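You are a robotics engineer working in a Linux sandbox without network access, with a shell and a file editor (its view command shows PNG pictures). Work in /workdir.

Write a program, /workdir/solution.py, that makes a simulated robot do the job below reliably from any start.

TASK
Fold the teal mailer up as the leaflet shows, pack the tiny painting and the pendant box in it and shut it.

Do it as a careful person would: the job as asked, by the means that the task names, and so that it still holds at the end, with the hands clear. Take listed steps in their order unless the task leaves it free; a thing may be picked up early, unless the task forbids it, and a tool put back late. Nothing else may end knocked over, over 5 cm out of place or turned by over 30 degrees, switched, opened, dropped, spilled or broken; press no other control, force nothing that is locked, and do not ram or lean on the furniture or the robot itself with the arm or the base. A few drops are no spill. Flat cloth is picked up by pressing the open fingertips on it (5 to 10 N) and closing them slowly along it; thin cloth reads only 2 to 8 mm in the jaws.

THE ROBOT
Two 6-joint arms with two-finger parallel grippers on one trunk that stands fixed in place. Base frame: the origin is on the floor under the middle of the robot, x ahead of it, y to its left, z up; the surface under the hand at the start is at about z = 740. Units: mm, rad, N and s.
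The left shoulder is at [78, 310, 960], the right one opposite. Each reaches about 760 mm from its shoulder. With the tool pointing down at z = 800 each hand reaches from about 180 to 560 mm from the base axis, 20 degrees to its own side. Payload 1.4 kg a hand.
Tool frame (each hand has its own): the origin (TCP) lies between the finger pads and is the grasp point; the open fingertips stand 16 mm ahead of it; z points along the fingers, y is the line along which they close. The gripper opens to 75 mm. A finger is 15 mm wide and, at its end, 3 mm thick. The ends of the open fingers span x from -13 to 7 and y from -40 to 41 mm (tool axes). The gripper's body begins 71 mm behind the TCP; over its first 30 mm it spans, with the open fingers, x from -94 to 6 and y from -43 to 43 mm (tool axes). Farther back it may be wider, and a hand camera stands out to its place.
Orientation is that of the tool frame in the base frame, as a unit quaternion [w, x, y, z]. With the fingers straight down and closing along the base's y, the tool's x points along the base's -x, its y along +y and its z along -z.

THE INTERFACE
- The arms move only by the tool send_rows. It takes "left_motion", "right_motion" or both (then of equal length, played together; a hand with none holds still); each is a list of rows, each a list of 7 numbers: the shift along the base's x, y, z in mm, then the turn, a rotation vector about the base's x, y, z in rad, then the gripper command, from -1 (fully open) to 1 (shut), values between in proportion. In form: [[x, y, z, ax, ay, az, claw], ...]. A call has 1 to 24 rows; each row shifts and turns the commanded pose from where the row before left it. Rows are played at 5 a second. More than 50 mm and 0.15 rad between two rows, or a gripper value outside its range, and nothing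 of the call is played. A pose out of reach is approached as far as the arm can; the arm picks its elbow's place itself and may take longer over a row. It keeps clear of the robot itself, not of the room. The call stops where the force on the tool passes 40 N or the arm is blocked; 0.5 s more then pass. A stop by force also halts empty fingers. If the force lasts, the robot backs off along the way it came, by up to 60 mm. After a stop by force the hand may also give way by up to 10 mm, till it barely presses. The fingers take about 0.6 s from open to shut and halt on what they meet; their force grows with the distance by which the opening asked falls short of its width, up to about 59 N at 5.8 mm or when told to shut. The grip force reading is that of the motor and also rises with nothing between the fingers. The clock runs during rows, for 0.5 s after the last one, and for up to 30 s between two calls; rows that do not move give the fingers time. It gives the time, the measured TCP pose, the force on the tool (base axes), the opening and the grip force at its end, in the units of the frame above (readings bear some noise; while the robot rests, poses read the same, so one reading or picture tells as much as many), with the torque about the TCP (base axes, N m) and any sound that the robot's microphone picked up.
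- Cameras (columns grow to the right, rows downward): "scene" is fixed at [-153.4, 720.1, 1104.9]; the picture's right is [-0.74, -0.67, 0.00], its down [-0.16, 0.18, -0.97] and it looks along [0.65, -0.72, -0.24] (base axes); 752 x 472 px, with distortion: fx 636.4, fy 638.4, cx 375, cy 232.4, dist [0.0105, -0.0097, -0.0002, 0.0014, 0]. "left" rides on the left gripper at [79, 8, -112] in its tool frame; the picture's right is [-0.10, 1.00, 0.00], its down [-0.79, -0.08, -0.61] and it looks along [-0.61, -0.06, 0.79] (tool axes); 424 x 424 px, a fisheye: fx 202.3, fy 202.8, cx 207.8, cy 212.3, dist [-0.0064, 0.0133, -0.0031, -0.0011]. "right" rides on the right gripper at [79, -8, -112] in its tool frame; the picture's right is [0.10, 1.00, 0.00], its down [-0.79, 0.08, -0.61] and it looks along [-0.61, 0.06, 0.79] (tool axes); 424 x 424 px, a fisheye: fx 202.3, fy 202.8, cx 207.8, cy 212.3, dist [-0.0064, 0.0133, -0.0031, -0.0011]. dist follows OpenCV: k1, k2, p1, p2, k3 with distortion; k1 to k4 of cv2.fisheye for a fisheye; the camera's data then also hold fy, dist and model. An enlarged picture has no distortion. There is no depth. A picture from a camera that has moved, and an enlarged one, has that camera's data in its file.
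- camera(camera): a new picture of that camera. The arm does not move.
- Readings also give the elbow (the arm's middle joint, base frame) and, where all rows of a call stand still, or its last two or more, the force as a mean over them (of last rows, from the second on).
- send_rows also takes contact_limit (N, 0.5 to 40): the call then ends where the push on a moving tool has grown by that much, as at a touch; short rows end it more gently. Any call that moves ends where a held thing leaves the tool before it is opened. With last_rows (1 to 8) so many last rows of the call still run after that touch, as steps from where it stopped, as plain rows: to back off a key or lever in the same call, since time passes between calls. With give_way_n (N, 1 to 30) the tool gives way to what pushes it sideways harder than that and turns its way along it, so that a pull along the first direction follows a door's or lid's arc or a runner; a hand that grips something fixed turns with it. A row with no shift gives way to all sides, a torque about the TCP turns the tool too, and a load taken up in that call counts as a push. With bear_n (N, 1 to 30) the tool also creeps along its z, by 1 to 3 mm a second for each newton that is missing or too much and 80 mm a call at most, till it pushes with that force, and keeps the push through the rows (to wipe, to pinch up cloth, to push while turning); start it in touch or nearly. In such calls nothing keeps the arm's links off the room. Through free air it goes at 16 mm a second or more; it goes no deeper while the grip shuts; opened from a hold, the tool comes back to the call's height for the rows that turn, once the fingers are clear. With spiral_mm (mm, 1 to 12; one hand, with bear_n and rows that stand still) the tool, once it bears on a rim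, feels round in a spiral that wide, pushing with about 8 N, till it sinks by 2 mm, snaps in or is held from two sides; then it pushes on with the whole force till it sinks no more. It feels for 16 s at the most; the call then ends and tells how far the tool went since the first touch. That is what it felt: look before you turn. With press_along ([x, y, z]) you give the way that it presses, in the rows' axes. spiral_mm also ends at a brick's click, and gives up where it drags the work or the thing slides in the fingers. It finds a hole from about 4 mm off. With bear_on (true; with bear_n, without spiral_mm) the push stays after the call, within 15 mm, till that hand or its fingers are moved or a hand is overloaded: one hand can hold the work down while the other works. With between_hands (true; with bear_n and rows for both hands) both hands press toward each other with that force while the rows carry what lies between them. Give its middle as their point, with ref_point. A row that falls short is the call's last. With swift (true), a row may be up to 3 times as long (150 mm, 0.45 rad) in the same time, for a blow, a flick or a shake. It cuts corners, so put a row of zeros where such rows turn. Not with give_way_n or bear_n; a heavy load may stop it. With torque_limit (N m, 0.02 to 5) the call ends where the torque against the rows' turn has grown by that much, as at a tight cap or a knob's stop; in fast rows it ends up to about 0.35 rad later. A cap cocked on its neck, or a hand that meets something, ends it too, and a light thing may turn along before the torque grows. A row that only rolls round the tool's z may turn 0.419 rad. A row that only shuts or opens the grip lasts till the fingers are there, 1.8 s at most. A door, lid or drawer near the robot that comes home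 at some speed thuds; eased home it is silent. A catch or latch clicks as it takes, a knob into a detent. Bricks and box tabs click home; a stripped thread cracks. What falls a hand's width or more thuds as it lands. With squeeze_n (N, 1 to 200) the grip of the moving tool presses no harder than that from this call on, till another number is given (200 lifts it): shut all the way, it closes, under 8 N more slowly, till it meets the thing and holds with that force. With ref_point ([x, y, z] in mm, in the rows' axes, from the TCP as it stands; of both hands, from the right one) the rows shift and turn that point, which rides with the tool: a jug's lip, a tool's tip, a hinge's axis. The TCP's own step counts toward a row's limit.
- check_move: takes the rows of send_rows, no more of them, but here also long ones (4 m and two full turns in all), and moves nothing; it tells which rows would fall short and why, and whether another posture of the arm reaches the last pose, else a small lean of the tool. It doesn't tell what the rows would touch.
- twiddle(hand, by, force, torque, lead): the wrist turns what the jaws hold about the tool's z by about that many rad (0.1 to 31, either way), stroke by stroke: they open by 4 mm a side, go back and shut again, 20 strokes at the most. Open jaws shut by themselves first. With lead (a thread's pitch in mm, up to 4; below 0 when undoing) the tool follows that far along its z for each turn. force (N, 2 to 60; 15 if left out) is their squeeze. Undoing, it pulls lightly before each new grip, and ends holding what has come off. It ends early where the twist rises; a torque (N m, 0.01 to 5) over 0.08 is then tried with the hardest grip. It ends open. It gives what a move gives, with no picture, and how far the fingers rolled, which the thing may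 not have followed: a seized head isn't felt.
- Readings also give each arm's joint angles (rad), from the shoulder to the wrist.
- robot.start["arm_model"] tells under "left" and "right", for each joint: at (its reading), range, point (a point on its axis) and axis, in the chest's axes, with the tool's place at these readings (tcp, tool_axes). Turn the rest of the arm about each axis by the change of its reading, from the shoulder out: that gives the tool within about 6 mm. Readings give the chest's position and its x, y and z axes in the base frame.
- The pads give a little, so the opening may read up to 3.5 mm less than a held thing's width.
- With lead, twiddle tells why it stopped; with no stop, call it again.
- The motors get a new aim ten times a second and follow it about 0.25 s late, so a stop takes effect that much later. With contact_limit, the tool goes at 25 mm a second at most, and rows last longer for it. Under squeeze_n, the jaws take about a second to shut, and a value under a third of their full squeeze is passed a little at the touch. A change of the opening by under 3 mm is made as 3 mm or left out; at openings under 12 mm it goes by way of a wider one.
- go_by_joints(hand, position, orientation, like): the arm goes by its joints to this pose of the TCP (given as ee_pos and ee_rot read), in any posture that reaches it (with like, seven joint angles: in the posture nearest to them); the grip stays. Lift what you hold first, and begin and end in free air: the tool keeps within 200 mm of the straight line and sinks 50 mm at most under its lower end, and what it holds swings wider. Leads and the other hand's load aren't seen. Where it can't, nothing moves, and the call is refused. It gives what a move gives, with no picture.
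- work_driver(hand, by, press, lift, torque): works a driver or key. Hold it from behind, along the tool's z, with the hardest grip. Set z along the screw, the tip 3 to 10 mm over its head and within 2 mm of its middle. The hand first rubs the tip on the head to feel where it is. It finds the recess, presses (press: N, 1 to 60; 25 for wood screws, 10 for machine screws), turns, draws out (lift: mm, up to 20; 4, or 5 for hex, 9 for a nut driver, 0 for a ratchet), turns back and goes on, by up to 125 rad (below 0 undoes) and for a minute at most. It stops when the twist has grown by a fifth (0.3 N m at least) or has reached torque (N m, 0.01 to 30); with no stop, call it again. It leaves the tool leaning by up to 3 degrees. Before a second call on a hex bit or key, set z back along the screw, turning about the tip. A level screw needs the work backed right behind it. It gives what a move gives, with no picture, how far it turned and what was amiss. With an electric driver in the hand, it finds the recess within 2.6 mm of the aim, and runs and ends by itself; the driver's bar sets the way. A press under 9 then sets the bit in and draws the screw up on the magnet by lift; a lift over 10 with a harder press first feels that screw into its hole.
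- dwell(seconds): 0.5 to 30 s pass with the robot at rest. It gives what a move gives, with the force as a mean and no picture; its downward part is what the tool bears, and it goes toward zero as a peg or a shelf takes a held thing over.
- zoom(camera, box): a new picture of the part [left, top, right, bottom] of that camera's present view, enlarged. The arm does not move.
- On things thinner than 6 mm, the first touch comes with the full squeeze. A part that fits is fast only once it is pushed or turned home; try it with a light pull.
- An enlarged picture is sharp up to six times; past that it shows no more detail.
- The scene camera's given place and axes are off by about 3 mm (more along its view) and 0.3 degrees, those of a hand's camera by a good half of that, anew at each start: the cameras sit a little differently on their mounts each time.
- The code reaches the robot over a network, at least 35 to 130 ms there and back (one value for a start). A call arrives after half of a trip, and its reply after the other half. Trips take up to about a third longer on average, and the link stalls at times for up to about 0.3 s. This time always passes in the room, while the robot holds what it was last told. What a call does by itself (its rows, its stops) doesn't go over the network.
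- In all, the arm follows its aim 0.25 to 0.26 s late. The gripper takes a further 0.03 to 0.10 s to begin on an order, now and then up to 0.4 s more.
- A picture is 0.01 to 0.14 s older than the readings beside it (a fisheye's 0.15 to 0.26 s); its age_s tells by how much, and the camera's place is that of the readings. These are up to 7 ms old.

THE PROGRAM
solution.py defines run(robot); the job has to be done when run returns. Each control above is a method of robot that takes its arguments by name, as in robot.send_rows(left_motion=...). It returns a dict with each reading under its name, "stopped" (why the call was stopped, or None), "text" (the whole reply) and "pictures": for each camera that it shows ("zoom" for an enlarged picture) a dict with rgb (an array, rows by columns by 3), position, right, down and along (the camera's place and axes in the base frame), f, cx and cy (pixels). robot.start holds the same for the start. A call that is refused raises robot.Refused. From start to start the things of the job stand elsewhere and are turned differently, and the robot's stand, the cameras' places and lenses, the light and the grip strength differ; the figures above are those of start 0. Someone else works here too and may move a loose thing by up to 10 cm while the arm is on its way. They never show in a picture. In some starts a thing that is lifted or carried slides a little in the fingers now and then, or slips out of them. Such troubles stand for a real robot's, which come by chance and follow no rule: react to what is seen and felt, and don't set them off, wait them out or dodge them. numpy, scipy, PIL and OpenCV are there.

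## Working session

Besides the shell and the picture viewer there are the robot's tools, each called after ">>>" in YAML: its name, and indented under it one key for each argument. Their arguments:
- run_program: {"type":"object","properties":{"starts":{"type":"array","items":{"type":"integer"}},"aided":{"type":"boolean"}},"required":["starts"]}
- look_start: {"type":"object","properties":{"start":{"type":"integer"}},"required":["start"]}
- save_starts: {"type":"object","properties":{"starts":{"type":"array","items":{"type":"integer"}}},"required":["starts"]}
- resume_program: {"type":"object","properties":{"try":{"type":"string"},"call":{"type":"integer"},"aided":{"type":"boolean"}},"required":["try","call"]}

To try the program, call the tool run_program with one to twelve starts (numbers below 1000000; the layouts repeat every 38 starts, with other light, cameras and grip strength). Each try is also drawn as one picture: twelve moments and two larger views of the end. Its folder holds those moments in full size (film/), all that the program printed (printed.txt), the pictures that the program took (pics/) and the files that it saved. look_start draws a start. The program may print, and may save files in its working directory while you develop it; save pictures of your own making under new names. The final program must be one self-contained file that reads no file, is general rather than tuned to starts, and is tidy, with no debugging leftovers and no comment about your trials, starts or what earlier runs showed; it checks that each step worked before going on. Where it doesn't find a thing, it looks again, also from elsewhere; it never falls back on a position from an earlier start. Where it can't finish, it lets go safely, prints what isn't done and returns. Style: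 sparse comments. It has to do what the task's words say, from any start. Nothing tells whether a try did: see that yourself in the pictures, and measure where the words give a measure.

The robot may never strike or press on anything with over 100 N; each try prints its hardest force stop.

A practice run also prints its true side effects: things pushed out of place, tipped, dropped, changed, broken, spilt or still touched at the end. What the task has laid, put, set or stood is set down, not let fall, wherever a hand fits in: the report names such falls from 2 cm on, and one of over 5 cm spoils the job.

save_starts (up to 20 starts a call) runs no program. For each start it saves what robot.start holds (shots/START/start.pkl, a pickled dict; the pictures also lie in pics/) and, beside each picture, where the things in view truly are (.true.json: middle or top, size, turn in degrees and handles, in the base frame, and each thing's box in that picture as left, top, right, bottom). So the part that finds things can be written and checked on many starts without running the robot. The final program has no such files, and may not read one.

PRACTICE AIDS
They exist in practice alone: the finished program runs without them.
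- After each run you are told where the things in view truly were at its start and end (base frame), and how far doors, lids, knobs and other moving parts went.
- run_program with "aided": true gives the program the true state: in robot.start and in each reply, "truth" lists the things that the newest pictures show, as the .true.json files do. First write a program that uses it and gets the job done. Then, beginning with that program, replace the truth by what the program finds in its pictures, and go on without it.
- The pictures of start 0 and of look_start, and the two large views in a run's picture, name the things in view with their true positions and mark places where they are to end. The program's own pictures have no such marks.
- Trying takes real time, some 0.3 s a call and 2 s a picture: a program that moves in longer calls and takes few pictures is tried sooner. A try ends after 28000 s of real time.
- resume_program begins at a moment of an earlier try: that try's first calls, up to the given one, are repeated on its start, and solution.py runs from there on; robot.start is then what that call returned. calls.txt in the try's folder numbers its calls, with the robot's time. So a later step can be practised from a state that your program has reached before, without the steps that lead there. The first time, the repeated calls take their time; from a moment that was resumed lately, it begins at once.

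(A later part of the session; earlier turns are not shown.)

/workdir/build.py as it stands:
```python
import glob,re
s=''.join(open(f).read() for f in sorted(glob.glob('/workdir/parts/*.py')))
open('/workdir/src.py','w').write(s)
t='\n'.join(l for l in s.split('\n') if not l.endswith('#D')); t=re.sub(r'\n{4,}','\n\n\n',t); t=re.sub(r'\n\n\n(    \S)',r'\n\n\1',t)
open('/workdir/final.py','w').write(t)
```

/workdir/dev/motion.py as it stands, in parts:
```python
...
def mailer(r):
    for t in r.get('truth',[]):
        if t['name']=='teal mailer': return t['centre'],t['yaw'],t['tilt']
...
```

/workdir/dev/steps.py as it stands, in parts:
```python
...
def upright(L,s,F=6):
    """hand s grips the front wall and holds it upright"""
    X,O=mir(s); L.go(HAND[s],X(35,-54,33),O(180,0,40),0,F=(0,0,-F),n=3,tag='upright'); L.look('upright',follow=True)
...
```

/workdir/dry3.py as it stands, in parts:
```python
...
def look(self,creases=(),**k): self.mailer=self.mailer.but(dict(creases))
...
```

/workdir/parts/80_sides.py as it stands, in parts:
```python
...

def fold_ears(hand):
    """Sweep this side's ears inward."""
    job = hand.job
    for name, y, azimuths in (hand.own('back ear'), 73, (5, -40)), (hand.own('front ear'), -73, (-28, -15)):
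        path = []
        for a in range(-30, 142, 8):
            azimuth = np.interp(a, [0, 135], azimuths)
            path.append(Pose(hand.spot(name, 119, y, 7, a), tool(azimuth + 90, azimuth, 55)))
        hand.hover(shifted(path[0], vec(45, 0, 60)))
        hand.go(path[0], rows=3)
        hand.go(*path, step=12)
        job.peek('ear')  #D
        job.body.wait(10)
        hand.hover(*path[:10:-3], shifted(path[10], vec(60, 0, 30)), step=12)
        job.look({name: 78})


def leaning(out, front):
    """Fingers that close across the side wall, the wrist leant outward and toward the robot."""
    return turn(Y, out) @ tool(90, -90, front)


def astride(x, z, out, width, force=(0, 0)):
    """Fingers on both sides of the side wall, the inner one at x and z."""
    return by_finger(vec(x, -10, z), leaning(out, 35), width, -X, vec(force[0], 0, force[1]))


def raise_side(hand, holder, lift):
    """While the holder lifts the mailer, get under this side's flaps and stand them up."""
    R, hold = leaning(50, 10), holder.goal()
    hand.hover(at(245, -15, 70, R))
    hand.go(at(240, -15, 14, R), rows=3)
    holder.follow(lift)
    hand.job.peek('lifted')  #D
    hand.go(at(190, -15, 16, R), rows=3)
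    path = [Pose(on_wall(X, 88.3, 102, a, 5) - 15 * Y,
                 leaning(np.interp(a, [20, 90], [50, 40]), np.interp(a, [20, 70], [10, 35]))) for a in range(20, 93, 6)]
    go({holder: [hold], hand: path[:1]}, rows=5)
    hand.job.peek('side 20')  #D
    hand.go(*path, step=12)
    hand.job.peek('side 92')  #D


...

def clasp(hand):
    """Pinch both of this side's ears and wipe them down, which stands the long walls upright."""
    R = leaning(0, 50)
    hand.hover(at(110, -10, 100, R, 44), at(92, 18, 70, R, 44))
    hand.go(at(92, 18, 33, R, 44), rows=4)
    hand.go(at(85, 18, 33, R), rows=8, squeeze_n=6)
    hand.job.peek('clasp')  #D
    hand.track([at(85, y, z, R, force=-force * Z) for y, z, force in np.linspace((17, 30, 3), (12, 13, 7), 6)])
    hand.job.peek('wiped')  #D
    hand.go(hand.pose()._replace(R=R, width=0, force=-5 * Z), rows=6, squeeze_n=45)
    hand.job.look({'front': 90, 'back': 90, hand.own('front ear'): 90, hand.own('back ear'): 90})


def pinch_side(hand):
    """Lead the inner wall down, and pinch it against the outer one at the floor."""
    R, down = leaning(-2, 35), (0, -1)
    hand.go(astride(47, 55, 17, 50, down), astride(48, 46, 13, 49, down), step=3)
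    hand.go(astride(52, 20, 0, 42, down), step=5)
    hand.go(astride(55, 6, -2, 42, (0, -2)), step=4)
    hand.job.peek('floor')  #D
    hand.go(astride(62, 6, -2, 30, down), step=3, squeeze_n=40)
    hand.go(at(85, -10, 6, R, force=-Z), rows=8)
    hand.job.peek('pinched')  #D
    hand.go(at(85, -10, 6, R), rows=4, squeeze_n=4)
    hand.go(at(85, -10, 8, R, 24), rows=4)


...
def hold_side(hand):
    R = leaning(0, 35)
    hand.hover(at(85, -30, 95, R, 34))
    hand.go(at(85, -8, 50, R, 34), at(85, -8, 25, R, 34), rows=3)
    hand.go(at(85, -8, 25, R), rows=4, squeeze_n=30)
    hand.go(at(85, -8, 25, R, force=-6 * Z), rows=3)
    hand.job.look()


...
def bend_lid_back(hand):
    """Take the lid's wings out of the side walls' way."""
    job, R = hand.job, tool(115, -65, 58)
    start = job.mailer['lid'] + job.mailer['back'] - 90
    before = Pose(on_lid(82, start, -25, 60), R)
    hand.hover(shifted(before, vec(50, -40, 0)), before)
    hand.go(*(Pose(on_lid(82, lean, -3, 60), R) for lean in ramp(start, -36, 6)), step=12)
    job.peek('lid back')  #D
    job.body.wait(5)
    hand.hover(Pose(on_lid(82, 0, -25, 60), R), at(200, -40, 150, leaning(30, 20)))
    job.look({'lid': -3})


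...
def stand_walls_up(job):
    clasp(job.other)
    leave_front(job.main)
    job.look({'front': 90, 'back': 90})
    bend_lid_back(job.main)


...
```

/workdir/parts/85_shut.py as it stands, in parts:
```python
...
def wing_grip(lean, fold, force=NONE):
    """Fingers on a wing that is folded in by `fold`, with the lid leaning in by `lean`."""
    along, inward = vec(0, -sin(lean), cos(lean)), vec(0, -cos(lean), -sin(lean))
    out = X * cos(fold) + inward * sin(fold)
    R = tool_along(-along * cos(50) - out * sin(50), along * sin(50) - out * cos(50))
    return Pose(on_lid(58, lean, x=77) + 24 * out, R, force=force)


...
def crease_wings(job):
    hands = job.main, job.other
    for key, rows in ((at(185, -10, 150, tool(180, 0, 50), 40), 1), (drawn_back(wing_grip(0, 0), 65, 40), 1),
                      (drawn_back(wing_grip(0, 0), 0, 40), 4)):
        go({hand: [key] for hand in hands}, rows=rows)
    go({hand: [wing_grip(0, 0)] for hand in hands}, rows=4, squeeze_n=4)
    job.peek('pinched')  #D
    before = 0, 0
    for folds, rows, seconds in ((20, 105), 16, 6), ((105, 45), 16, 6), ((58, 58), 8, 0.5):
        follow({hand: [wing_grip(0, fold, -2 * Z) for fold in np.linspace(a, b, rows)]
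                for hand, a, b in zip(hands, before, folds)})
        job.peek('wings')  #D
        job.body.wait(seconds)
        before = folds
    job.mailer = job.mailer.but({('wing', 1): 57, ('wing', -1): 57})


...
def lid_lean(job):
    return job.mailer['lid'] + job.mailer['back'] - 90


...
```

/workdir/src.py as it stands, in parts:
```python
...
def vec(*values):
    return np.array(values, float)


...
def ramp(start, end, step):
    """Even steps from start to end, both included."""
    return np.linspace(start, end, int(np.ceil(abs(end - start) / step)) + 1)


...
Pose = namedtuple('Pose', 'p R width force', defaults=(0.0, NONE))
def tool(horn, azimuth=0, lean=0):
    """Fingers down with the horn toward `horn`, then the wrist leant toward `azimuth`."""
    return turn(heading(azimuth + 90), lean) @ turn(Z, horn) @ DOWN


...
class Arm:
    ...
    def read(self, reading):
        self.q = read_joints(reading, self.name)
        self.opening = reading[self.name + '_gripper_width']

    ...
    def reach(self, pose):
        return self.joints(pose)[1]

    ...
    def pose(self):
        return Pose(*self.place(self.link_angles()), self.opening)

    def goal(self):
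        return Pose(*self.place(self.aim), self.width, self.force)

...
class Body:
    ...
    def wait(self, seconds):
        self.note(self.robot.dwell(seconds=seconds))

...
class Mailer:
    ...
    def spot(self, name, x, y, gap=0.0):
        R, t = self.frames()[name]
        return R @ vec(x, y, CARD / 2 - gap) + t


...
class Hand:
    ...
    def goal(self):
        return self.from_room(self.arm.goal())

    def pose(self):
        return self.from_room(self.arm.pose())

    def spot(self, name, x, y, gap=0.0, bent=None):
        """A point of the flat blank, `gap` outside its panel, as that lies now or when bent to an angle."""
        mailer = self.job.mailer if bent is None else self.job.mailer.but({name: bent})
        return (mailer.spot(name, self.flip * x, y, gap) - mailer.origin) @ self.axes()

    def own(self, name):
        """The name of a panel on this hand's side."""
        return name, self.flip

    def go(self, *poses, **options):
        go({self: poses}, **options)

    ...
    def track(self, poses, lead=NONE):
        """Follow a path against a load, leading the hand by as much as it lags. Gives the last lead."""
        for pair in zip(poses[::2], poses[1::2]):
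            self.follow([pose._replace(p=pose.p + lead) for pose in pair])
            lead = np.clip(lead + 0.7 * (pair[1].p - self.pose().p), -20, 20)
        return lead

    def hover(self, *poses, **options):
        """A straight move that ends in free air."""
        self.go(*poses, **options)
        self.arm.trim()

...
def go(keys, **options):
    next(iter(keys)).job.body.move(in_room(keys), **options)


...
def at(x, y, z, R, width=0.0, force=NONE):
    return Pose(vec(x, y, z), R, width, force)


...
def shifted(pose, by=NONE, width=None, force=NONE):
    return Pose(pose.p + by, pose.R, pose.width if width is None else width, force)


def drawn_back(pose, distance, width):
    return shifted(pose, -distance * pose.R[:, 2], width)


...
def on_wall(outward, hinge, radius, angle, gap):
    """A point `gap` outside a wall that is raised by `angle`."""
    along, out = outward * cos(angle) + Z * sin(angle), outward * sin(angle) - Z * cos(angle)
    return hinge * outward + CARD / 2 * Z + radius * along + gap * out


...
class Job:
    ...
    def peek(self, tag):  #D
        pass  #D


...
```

View /tmp/m.png

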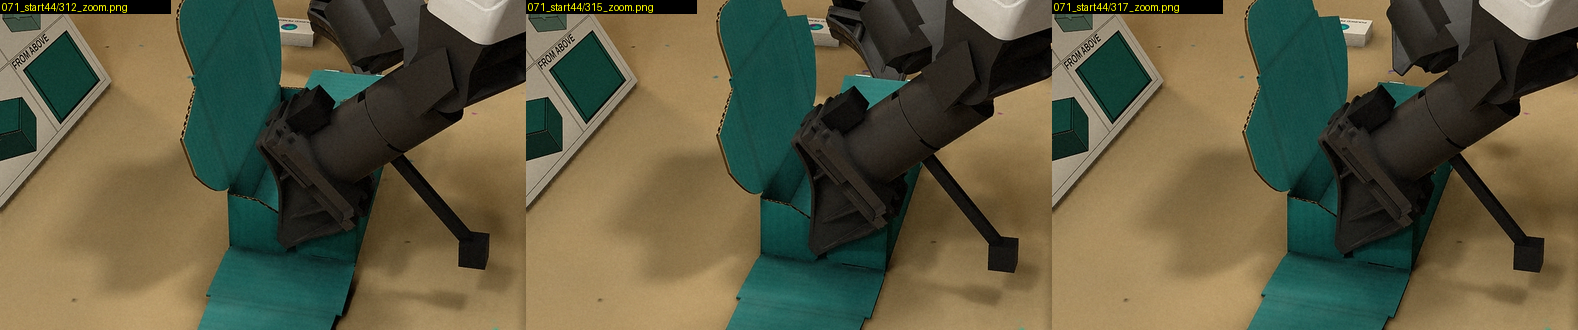

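```bash
cd /workdir
python3 - <<'E'
p='parts/80_sides.py'; s=open(p).read()
a,b=s.index('def fold_ears(hand):'),s.index('def leaning(')
s=s[:a]+'''def fold_ear(hand, name, heights, azimuths):
    """Sweep an ear inward."""
    job, name, path = hand.job, hand.own(name), []
    for a in range(-30, 150, 8):
        azimuth = np.interp(a, [0, 135], azimuths)
        path.append(Pose(hand.spot(name, 120, np.interp(a, [70, 146], heights), 7, a), tool(azimuth + 90, azimuth, 55)))
    hand.hover(shifted(path[0], vec(45, 0, 60)))
    hand.go(path[0], rows=3)
    hand.go(*path, step=12)
    job.peek('ear')  #D
    job.body.wait(12)
    hand.hover(*path[:10:-3], shifted(path[10], vec(60, 0, 30)), step=12)
    job.look({name: 82, 'back': job.mailer['back']})


def fold_ears(hand):
    fold_ear(hand, 'back ear', (81, 70), (5, -40))
    fold_ear(hand, 'front ear', (-73, -73), (-28, -15))


'''+s[b:]
a,b=s.index('def clasp(hand):'),s.index('def pinch_side(hand):')
s=s[:a]+'''def pull_back_wall(hand):
    """Bring the back wall upright by its ear, so that both ears come within the fingers' reach."""
    path = [Pose(on_wall(Y, 54, 34, angle, -27) + 85 * X, leaning(0, lean))
            for angle, lean in np.linspace((hand.job.mailer['back'], 45), (91, 55), 7)]
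    hand.hover(at(110, -10, 100, path[0].R, 44), shifted(path[0], vec(7, -10, 35), 44))
    hand.go(shifted(path[0], 7 * X, 44), rows=4)
    hand.go(path[0], rows=8, squeeze_n=8)
    hand.track(path[1:])
    hand.job.peek('pulled')  #D
    hand.job.body.wait(6)
    hand.go(shifted(path[-1], 7 * X, 44), rows=4)


def clasp(hand):
    """Pinch both of this side's ears and wipe them down, which stands the long walls upright."""
    R = leaning(0, 50)
    hand.go(at(92, 16, 27, R, 44), rows=4)
    hand.go(at(85, 16, 27, R), rows=8, squeeze_n=6)
    hand.job.peek('clasp')  #D
    hand.track([at(85, y, z, R, force=-force * Z) for y, z, force in np.linspace((15, 24, 3), (13, 15, 6), 4)])
    hand.job.peek('wiped')  #D
    hand.go(hand.pose()._replace(R=R, width=0, force=-3 * Z), rows=3)
    hand.go(hand.goal(), rows=4, squeeze_n=22)
    hand.job.look({'front': 90, 'back': 90, hand.own('front ear'): 90, hand.own('back ear'): 90})


'''+s[b:]
s=s.replace("leaning(out, 35), width","leaning(out, 31), width").replace("[10, 35])))","[10, 31])))").replace("leaning(-2, 35)","leaning(-2, 31)")
s=s.replace('''    R = leaning(0, 35)
    hand.hover(at(85, -30, 95, R, 34))
    hand.go(at(85, -8, 50, R, 34), at(85, -8, 25, R, 34), rows=3)
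    hand.go(at(85, -8, 25, R), rows=4, squeeze_n=30)
    hand.go(at(85, -8, 25, R, force=-6 * Z), rows=3)''','''    R = leaning(0, 50)
    hand.hover(at(85, -30, 95, R, 34))
    hand.go(at(85, -8, 50, R, 34), at(85, -8, 30, R, 34), rows=3)
    hand.go(at(85, -8, 30, R), rows=4, squeeze_n=30)
    hand.go(at(85, -8, 30, R, force=-5 * Z), rows=3)''')
s=s.replace("ramp(start, -36, 6)","ramp(start, -30, 6)")
s=s.replace('''    clasp(job.other)
''','''    pull_back_wall(job.other)
    clasp(job.other)
''')
open(p,'w').write(s)
p='parts/85_shut.py'; s=open(p).read()
s=s.replace('''    hands = job.main, job.other
    for key, rows in ((at(185, -10, 150, tool(180, 0, 50), 40), 1), (drawn_back(wing_grip(0, 0), 65, 40), 1),
                      (drawn_back(wing_grip(0, 0), 0, 40), 4)):
        go({hand: [key] for hand in hands}, rows=rows)
    go({hand: [wing_grip(0, 0)] for hand in hands}, rows=4, squeeze_n=4)
''','''    hands, grip = (job.main, job.other), wing_grip(lid_lean(job), 0)
    for key, rows in ((at(185, -10, 150, tool(180, 0, 50), 40), 1), (drawn_back(grip, 65, 40), 1),
                      (drawn_back(grip, 0, 40), 4)):
        go({hand: [key] for hand in hands}, rows=rows)
    go({hand: [grip, wing_grip(0, 0)] for hand in hands}, rows=4, squeeze_n=4)
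''')
open(p,'w').write(s)
E
python3 build.py && python3 dry3.py "[(395,180,290,760)]" | sed -n 6,12p
```

```text
  fold_first_ears    reach 0.36 plat 31 table 3 xmax 600 gap 92 rows 136
  fold_second_ears   reach 0.36 plat 31 table 3 xmax 600 gap 92 rows 102
  stand_walls_up     reach 0.41 plat 74 table 0 xmax 514 gap 38 rows 107
  close_first_side   reach 0.55 plat 61 table 5 xmax 478 gap 20 rows 137
  change_sides       reach 0.44 plat 50 table 8 xmax 430 gap 99 rows 55
  close_second_side  reach 0.53 plat 59 table 12 xmax 485 gap 23 rows 176
  pack               reach 0.71 plat 82 table 43 xmax 570 gap 121 rows 193
```

>>> run_program:
  starts: [43,44,45,47]
  aided: true

```text
start 43: the program ran to its end; ended at 642 s after 439 calls; force stops 0; side effects: none; picture: runs/072_start43/film.png
truly, at the start (base frame, mm): teal mailer middle [424.0, -20.0, 741.0], turned -95.0 degrees; tiny painting middle [520.0, 313.0, 748.0], turned -130.0 degrees; teal mailer inside top [428.0, -20.0, 743.0], turned -95.0 degrees; pendant box middle [666.0, -204.0, 749.0], turned -121.0 degrees; teal mailer right inner wall middle [408.0, -202.0, 741.0], turned to 0.0 degrees (shut 90.0, open 0.0); teal mailer right wall top middle [411.0, -170.0, 741.0], turned to 0.0 degrees (shut 90.0, open 0.0); teal mailer left inner wall middle [440.0, 163.0, 741.0], turned to 0.0 degrees (shut 90.0, open 0.0); teal mailer right outer wall middle [414.0, -137.0, 741.0], turned to -0.0 degrees (shut 90.0, open 0.0); teal mailer right front ear middle [333.0, -121.0, 741.0], turned to -0.0 degrees (shut 90.0, open 0.0)
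truly, at the end (base frame, mm): teal mailer middle [380.0, -108.0, 741.0], turned -82.0 degrees; tiny painting middle [379.0, -51.0, 751.0], turned -178.0 degrees; teal mailer inside top [384.0, -107.0, 743.0], turned -82.0 degrees; pendant box middle [385.0, -138.0, 752.0], turned -172.0 degrees; teal mailer right front ear middle [356.0, -203.0, 773.0], turned to 73.8 degrees (shut 90.0, open 0.0); teal mailer right lid wing middle [478.0, -194.0, 849.0], turned to 0.0 degrees (shut 90.0, open 0.0); teal mailer right back ear middle [430.0, -191.0, 775.0], turned to 79.4 degrees (shut 90.0, open 0.0); teal mailer front wall middle [322.0, -115.0, 770.0], turned to 81.0 degrees (shut 90.0, open 0.0); teal mailer right outer wall middle [395.0, -225.0, 741.0], turned to -0.0 degrees (shut 90.0, open 0.0); teal mailer lid middle [465.0, -97.0, 848.0], turned to -4.2 degrees (shut 90.0, open 0.0); teal mailer right wall top middle [400.0, -257.0, 742.0], turned to 0.6 degrees (shut 90.0, open 0.0); teal mailer tuck flap middle [490.0, -93.0, 922.0], turned to -1.2 degrees (shut 90.0, open 0.0); teal mailer right inner wall middle [404.0, -289.0, 742.0], turned to 0.5 degrees (shut 90.0, open 0.0); teal mailer back wall middle [441.0, -100.0, 770.0], turned to 75.6 degrees (shut 90.0, open 0.0); teal mailer left inner wall middle [363.0, 24.0, 793.0], turned to 69.3 degrees (shut 90.0, open 0.0); teal mailer left wall top middle [361.0, 37.0, 765.0], turned to 29.7 degrees (shut 90.0, open 0.0)
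truly, parts that move: teal mailer right inner wall turns from 90 (shut) to 0 (open) degrees: 0 at the start, 0 to 0.5 on the way, 0.5 at the end; teal mailer right wall top turns from 90 (shut) to 0 (open) degrees: 0 at the start, 0 to 0.8 on the way, 0.6 at the end; teal mailer left inner wall turns from 90 (shut) to 0 (open) degrees: 0 at the start, 0 to 128 on the way, 69.3 at the end; teal mailer right outer wall turns from 90 (shut) to 0 (open) degrees: -0 at the start, -0.1 to 1.5 on the way, -0 at the end; teal mailer right front ear turns from 90 (shut) to 0 (open) degrees: -0 at the start, -5.5 to 143.4 on the way, 73.8 at the end; teal mailer left wall top turns from 90 (shut) to 0 (open) degrees: 0 at the start, 0 to 59 on the way, 29.7 at the end; teal mailer left front ear turns from 90 (shut) to 0 (open) degrees: -0 at the start, -5.5 to 139.9 on the way, 67 at the end; teal mailer right back ear turns from 90 (shut) to 0 (open) degrees: 0 at the start, -6.6 to 134.6 on the way, 79.4 at the end

start 44: the program ran to its end; ended at 163 s after 132 calls; force stops 1, the hardest at 40 N; side effects: post box is still touched; picture: runs/072_start44/film.png
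truly, at the start (base frame, mm): teal mailer middle [363.0, -11.0, 741.0], turned 51.0 degrees; tiny painting middle [465.0, 251.0, 748.0], turned -107.0 degrees; teal mailer inside top [360.0, -8.0, 743.0], turned 51.0 degrees; pendant box middle [300.0, -279.0, 749.0], turned -21.0 degrees; teal mailer lid middle [236.0, 94.0, 741.0], turned to -0.0 degrees (shut 90.0, open 0.0); teal mailer back wall middle [299.0, 42.0, 741.0], turned to -0.0 degrees (shut 90.0, open 0.0); teal mailer left lid wing middle [173.0, 18.0, 741.0], turned to 0.0 degrees (shut 90.0, open 0.0); teal mailer right lid wing middle [298.0, 171.0, 741.0], turned to 0.0 degrees (shut 90.0, open 0.0); teal mailer tuck flap middle [175.0, 144.0, 741.0], turned to -0.0 degrees (shut 90.0, open 0.0); teal mailer left back ear middle [231.0, -43.0, 741.0], turned to 0.0 degrees (shut 90.0, open 0.0); teal mailer right back ear middle [369.0, 125.0, 741.0], turned to 0.0 degrees (shut 90.0, open 0.0); teal mailer left wall top middle [268.0, -127.0, 741.0], turned to 0.0 degrees (shut 90.0, open 0.0); teal mailer left outer wall middle [289.0, -102.0, 741.0], turned to -0.0 degrees (shut 90.0, open 0.0); teal mailer left inner wall middle [247.0, -152.0, 741.0], turned to 0.0 degrees (shut 90.0, open 0.0); teal mailer left front ear middle [358.0, -147.0, 741.0], turned to -0.0 degrees (shut 90.0, open 0.0); teal mailer right outer wall middle [438.0, 80.0, 741.0], turned to -0.0 degrees (shut 90.0, open 0.0)
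truly, at the end (base frame, mm): teal mailer middle [389.0, -50.0, 741.0], turned 3.0 degrees; tiny painting middle [513.0, 404.0, 748.0], turned -180.0 degrees; teal mailer inside top [389.0, -46.0, 743.0], turned 3.0 degrees; pendant box middle [512.0, -397.0, 749.0], turned 0.0 degrees; teal mailer tuck flap middle [375.0, 192.0, 762.0], turned to 0.5 degrees (shut 90.0, open 0.0); teal mailer front wall middle [394.0, -133.0, 742.0], turned to 0.1 degrees (shut 90.0, open 0.0); teal mailer left front ear middle [285.0, -138.0, 742.0], turned to 0.0 degrees (shut 90.0, open 0.0); teal mailer lid middle [380.0, 115.0, 750.0], turned to 9.1 degrees (shut 90.0, open 0.0); teal mailer right front ear middle [502.0, -126.0, 742.0], turned to 0.0 degrees (shut 90.0, open 0.0); teal mailer back wall middle [384.0, 34.0, 741.0], turned to -0.0 degrees (shut 90.0, open 0.0); teal mailer left outer wall middle [271.0, -57.0, 742.0], turned to 0.0 degrees (shut 90.0, open 0.0); teal mailer right outer wall middle [507.0, -43.0, 742.0], turned to 0.0 degrees (shut 90.0, open 0.0); teal mailer right lid wing middle [478.0, 121.0, 750.0], turned to 0.0 degrees (shut 90.0, open 0.0); teal mailer left wall top middle [238.0, -59.0, 742.0], turned to 0.0 degrees (shut 90.0, open 0.0); teal mailer left lid wing middle [281.0, 109.0, 750.0], turned to 0.0 degrees (shut 90.0, open 0.0); teal mailer right wall top middle [540.0, -41.0, 742.0], turned to 0.0 degrees (shut 90.0, open 0.0)
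truly, parts that move: teal mailer lid turns from 90 (shut) to 0 (open) degrees: -0 at the start, -0 to 35.1 on the way, 9.1 at the end; teal mailer back wall turns from 90 (shut) to 0 (open) degrees: -0 at the start, -0 to 5.8 on the way, -0 at the end; teal mailer left lid wing turns from 90 (shut) to 0 (open) degrees: 0 at the start, 0 to 0 on the way, 0 at the end; teal mailer right lid wing turns from 90 (shut) to 0 (open) degrees: 0 at the start, 0 to 0 on the way, 0 at the end; teal mailer tuck flap turns from 90 (shut) to 0 (open) degrees: -0 at the start, -0 to 6.5 on the way, 0.5 at the end; teal mailer left back ear turns from 90 (shut) to 0 (open) degrees: 0 at the start, 0 to 0 on the way, 0 at the end; teal mailer right back ear turns from 90 (shut) to 0 (open) degrees: 0 at the start, 0 to 0 on the way, 0 at the end; teal mailer left wall top turns from 90 (shut) to 0 (open) degrees: 0 at the start, 0 to 0 on the way, 0 at the end

start 45: the program ran to its end; ended at 836 s after 536 calls; force stops 0; side effects: post box lid is still touched; post box flap is still touched; picture: runs/072_start45/film.png
truly, at the start (base frame, mm): teal mailer middle [406.0, -103.0, 741.0], turned -49.0 degrees; tiny painting middle [404.0, 324.0, 748.0], turned -96.0 degrees; teal mailer inside top [409.0, -100.0, 743.0], turned -49.0 degrees; pendant box middle [404.0, -322.0, 749.0], turned 126.0 degrees; teal mailer right front ear middle [415.0, -239.0, 741.0], turned to -0.0 degrees (shut 90.0, open 0.0); teal mailer front wall middle [343.0, -157.0, 741.0], turned to 0.0 degrees (shut 90.0, open 0.0); teal mailer right outer wall middle [483.0, -192.0, 741.0], turned to -0.0 degrees (shut 90.0, open 0.0); teal mailer right wall top middle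 [504.0, -217.0, 741.0], turned to 0.0 degrees (shut 90.0, open 0.0); teal mailer left front ear middle [272.0, -75.0, 741.0], turned to -0.0 degrees (shut 90.0, open 0.0); teal mailer right inner wall middle [526.0, -241.0, 741.0], turned to 0.0 degrees (shut 90.0, open 0.0); teal mailer right back ear middle [539.0, -131.0, 741.0], turned to 0.0 degrees (shut 90.0, open 0.0); teal mailer back wall middle [469.0, -48.0, 741.0], turned to -0.0 degrees (shut 90.0, open 0.0); teal mailer left outer wall middle [328.0, -14.0, 741.0], turned to -0.0 degrees (shut 90.0, open 0.0); teal mailer left wall top middle [307.0, 11.0, 741.0], turned to 0.0 degrees (shut 90.0, open 0.0); teal mailer left back ear middle [396.0, 33.0, 741.0], turned to 0.0 degrees (shut 90.0, open 0.0); teal mailer left inner wall middle [285.0, 35.0, 741.0], turned to 0.0 degrees (shut 90.0, open 0.0)
truly, at the end (base frame, mm): teal mailer middle [359.0, -254.0, 847.0], turned 179.0 degrees; tiny painting middle [396.0, -262.0, 850.0], turned 84.0 degrees; teal mailer inside top [359.0, -259.0, 848.0], turned 179.0 degrees; pendant box middle [328.0, -256.0, 863.0], turned 87.0 degrees; teal mailer lid middle [373.0, -324.0, 943.0], turned to 12.5 degrees (shut 90.0, open 0.0); teal mailer tuck flap middle [382.0, -301.0, 994.0], turned to 93.0 degrees (shut 90.0, open 0.0); teal mailer right lid wing middle [287.0, -304.0, 958.0], turned to 59.1 degrees (shut 90.0, open 0.0); teal mailer back wall middle [361.0, -315.0, 863.0], turned to 88.7 degrees (shut 90.0, open 0.0); teal mailer left lid wing middle [461.0, -308.0, 929.0], turned to 59.1 degrees (shut 90.0, open 0.0); teal mailer right wall top middle [284.0, -267.0, 917.0], turned to 93.0 degrees (shut 90.0, open 0.0); teal mailer left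 wall top middle [452.0, -270.0, 890.0], turned to 93.0 degrees (shut 90.0, open 0.0); teal mailer front wall middle [367.0, -209.0, 888.0], turned to 89.5 degrees (shut 90.0, open 0.0); teal mailer right inner wall middle [283.0, -260.0, 889.0], turned to 86.3 degrees (shut 90.0, open 0.0); teal mailer right back ear middle [278.0, -289.0, 881.0], turned to 89.5 degrees (shut 90.0, open 0.0); teal mailer right outer wall middle [276.0, -260.0, 890.0], turned to 89.5 degrees (shut 90.0, open 0.0); teal mailer left inner wall middle [444.0, -263.0, 862.0], turned to 86.3 degrees (shut 90.0, open 0.0)
truly, parts that move: teal mailer right front ear turns from 90 (shut) to 0 (open) degrees: -0 at the start, -4.9 to 142.8 on the way, 89.5 at the end; teal mailer front wall turns from 90 (shut) to 0 (open) degrees: 0 at the start, 0 to 137.2 on the way, 89.5 at the end; teal mailer right outer wall turns from 90 (shut) to 0 (open) degrees: -0 at the start, -0 to 90.4 on the way, 89.5 at the end; teal mailer right wall top turns from 90 (shut) to 0 (open) degrees: 0 at the start, 0 to 98 on the way, 93 at the end; teal mailer left front ear turns from 90 (shut) to 0 (open) degrees: -0 at the start, -4.9 to 144.1 on the way, 89.5 at the end; teal mailer right inner wall turns from 90 (shut) to 0 (open) degrees: 0 at the start, 0 to 111.4 on the way, 86.3 at the end; teal mailer right back ear turns from 90 (shut) to 0 (open) degrees: 0 at the start, -9.3 to 139.4 on the way, 89.5 at the end; teal mailer back wall turns from 90 (shut) to 0 (open) degrees: -0 at the start, -0 to 139.3 on the way, 88.7 at the end

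start 47: the program ran to its end; ended at 141 s after 117 calls; force stops 1, the hardest at 40 N; side effects: post box is still touched; picture: runs/072_start47/film.png
truly, at the start (base frame, mm): teal mailer middle [428.0, -56.0, 741.0], turned -134.0 degrees; tiny painting middle [279.0, 111.0, 748.0], turned -140.0 degrees; teal mailer inside top [431.0, -59.0, 743.0], turned -134.0 degrees; pendant box middle [420.0, -343.0, 749.0], turned 180.0 degrees; teal mailer right inner wall middle [300.0, -187.0, 741.0], turned to 0.0 degrees (shut 90.0, open 0.0); teal mailer right wall top middle [322.0, -164.0, 741.0], turned to 0.0 degrees (shut 90.0, open 0.0); teal mailer right back ear middle [411.0, -191.0, 741.0], turned to 0.0 degrees (shut 90.0, open 0.0); teal mailer right lid wing middle [477.0, -243.0, 741.0], turned to 0.0 degrees (shut 90.0, open 0.0); teal mailer right outer wall middle [345.0, -140.0, 741.0], turned to -0.0 degrees (shut 90.0, open 0.0); teal mailer left front ear middle [445.0, 79.0, 741.0], turned to -0.0 degrees (shut 90.0, open 0.0)
truly, at the end (base frame, mm): teal mailer middle [407.0, 63.0, 741.0], turned 178.0 degrees; tiny painting middle [515.0, 397.0, 748.0], turned 1.0 degrees; teal mailer inside top [407.0, 59.0, 743.0], turned 178.0 degrees; pendant box middle [520.0, -399.0, 749.0], turned 180.0 degrees; teal mailer tuck flap middle [399.0, -178.0, 768.0], turned to 0.6 degrees (shut 90.0, open 0.0); teal mailer front wall middle [410.0, 146.0, 742.0], turned to 0.1 degrees (shut 90.0, open 0.0); teal mailer lid middle [401.0, -102.0, 752.0], turned to 11.5 degrees (shut 90.0, open 0.0); teal mailer right front ear middle [301.0, 148.0, 742.0], turned to 0.0 degrees (shut 90.0, open 0.0); teal mailer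 right outer wall middle [289.0, 67.0, 742.0], turned to 0.0 degrees (shut 90.0, open 0.0); teal mailer back wall middle [404.0, -21.0, 741.0], turned to -0.0 degrees (shut 90.0, open 0.0); teal mailer left front ear middle [518.0, 141.0, 742.0], turned to 0.0 degrees (shut 90.0, open 0.0); teal mailer left outer wall middle [525.0, 59.0, 742.0], turned to 0.0 degrees (shut 90.0, open 0.0); teal mailer right lid wing middle [303.0, -99.0, 752.0], turned to 0.0 degrees (shut 90.0, open 0.0); teal mailer left lid wing middle [500.0, -106.0, 752.0], turned to 0.0 degrees (shut 90.0, open 0.0); teal mailer right wall top middle [256.0, 68.0, 742.0], turned to 0.0 degrees (shut 90.0, open 0.0); teal mailer right back ear middle [296.0, -16.0, 742.0], turned to 0.7 degrees (shut 90.0, open 0.0)
truly, parts that move: teal mailer right inner wall turns from 90 (shut) to 0 (open) degrees: 0 at the start, 0 to 0 on the way, 0 at the end; teal mailer right wall top turns from 90 (shut) to 0 (open) degrees: 0 at the start, 0 to 0 on the way, 0 at the end; teal mailer right back ear turns from 90 (shut) to 0 (open) degrees: 0 at the start, 0 to 0.7 on the way, 0.7 at the end; teal mailer right lid wing turns from 90 (shut) to 0 (open) degrees: 0 at the start, 0 to 0 on the way, 0 at the end; teal mailer right outer wall turns from 90 (shut) to 0 (open) degrees: -0 at the start, -0 to -0 on the way, 0 at the end; teal mailer left front ear turns from 90 (shut) to 0 (open) degrees: -0 at the start, -0 to -0 on the way, 0 at the end; teal mailer lid turns from 90 (shut) to 0 (open) degrees: -0 at the start, -0 to 35.8 on the way, 11.5 at the end; teal mailer back wall turns from 90 (shut) to 0 (open) degrees: -0 at the start, -0 to 4.1 on the way, -0 at the end
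```

```bash
cd /workdir && ls parts dev && wc -l parts/*.py
```

```text
dev:
__pycache__
box.py
cam.py
dr3.py
draw.py
drive.py
exp.py
harness.py
hook.py
kin.py
lab.py
model.py
motion.py
rb.py
resume.json
steps.py
track.py
wrapper.py

parts:
10_base.py
20_mailer.py
30_vision.py
35_table.py
40_eyes.py
50_hand.py
60_job.py
65_goods.py
70_drag.py
75_walls.py
80_sides.py
85_shut.py
90_run.py
  351 parts/10_base.py
  105 parts/20_mailer.py
  192 parts/30_vision.py
  135 parts/35_table.py
  100 parts/40_eyes.py
  104 parts/50_hand.py
   64 parts/60_job.py
  129 parts/65_goods.py
  139 parts/70_drag.py
  134 parts/75_walls.py
  205 parts/80_sides.py
  179 parts/85_shut.py
    7 parts/90_run.py
 1844 total
```

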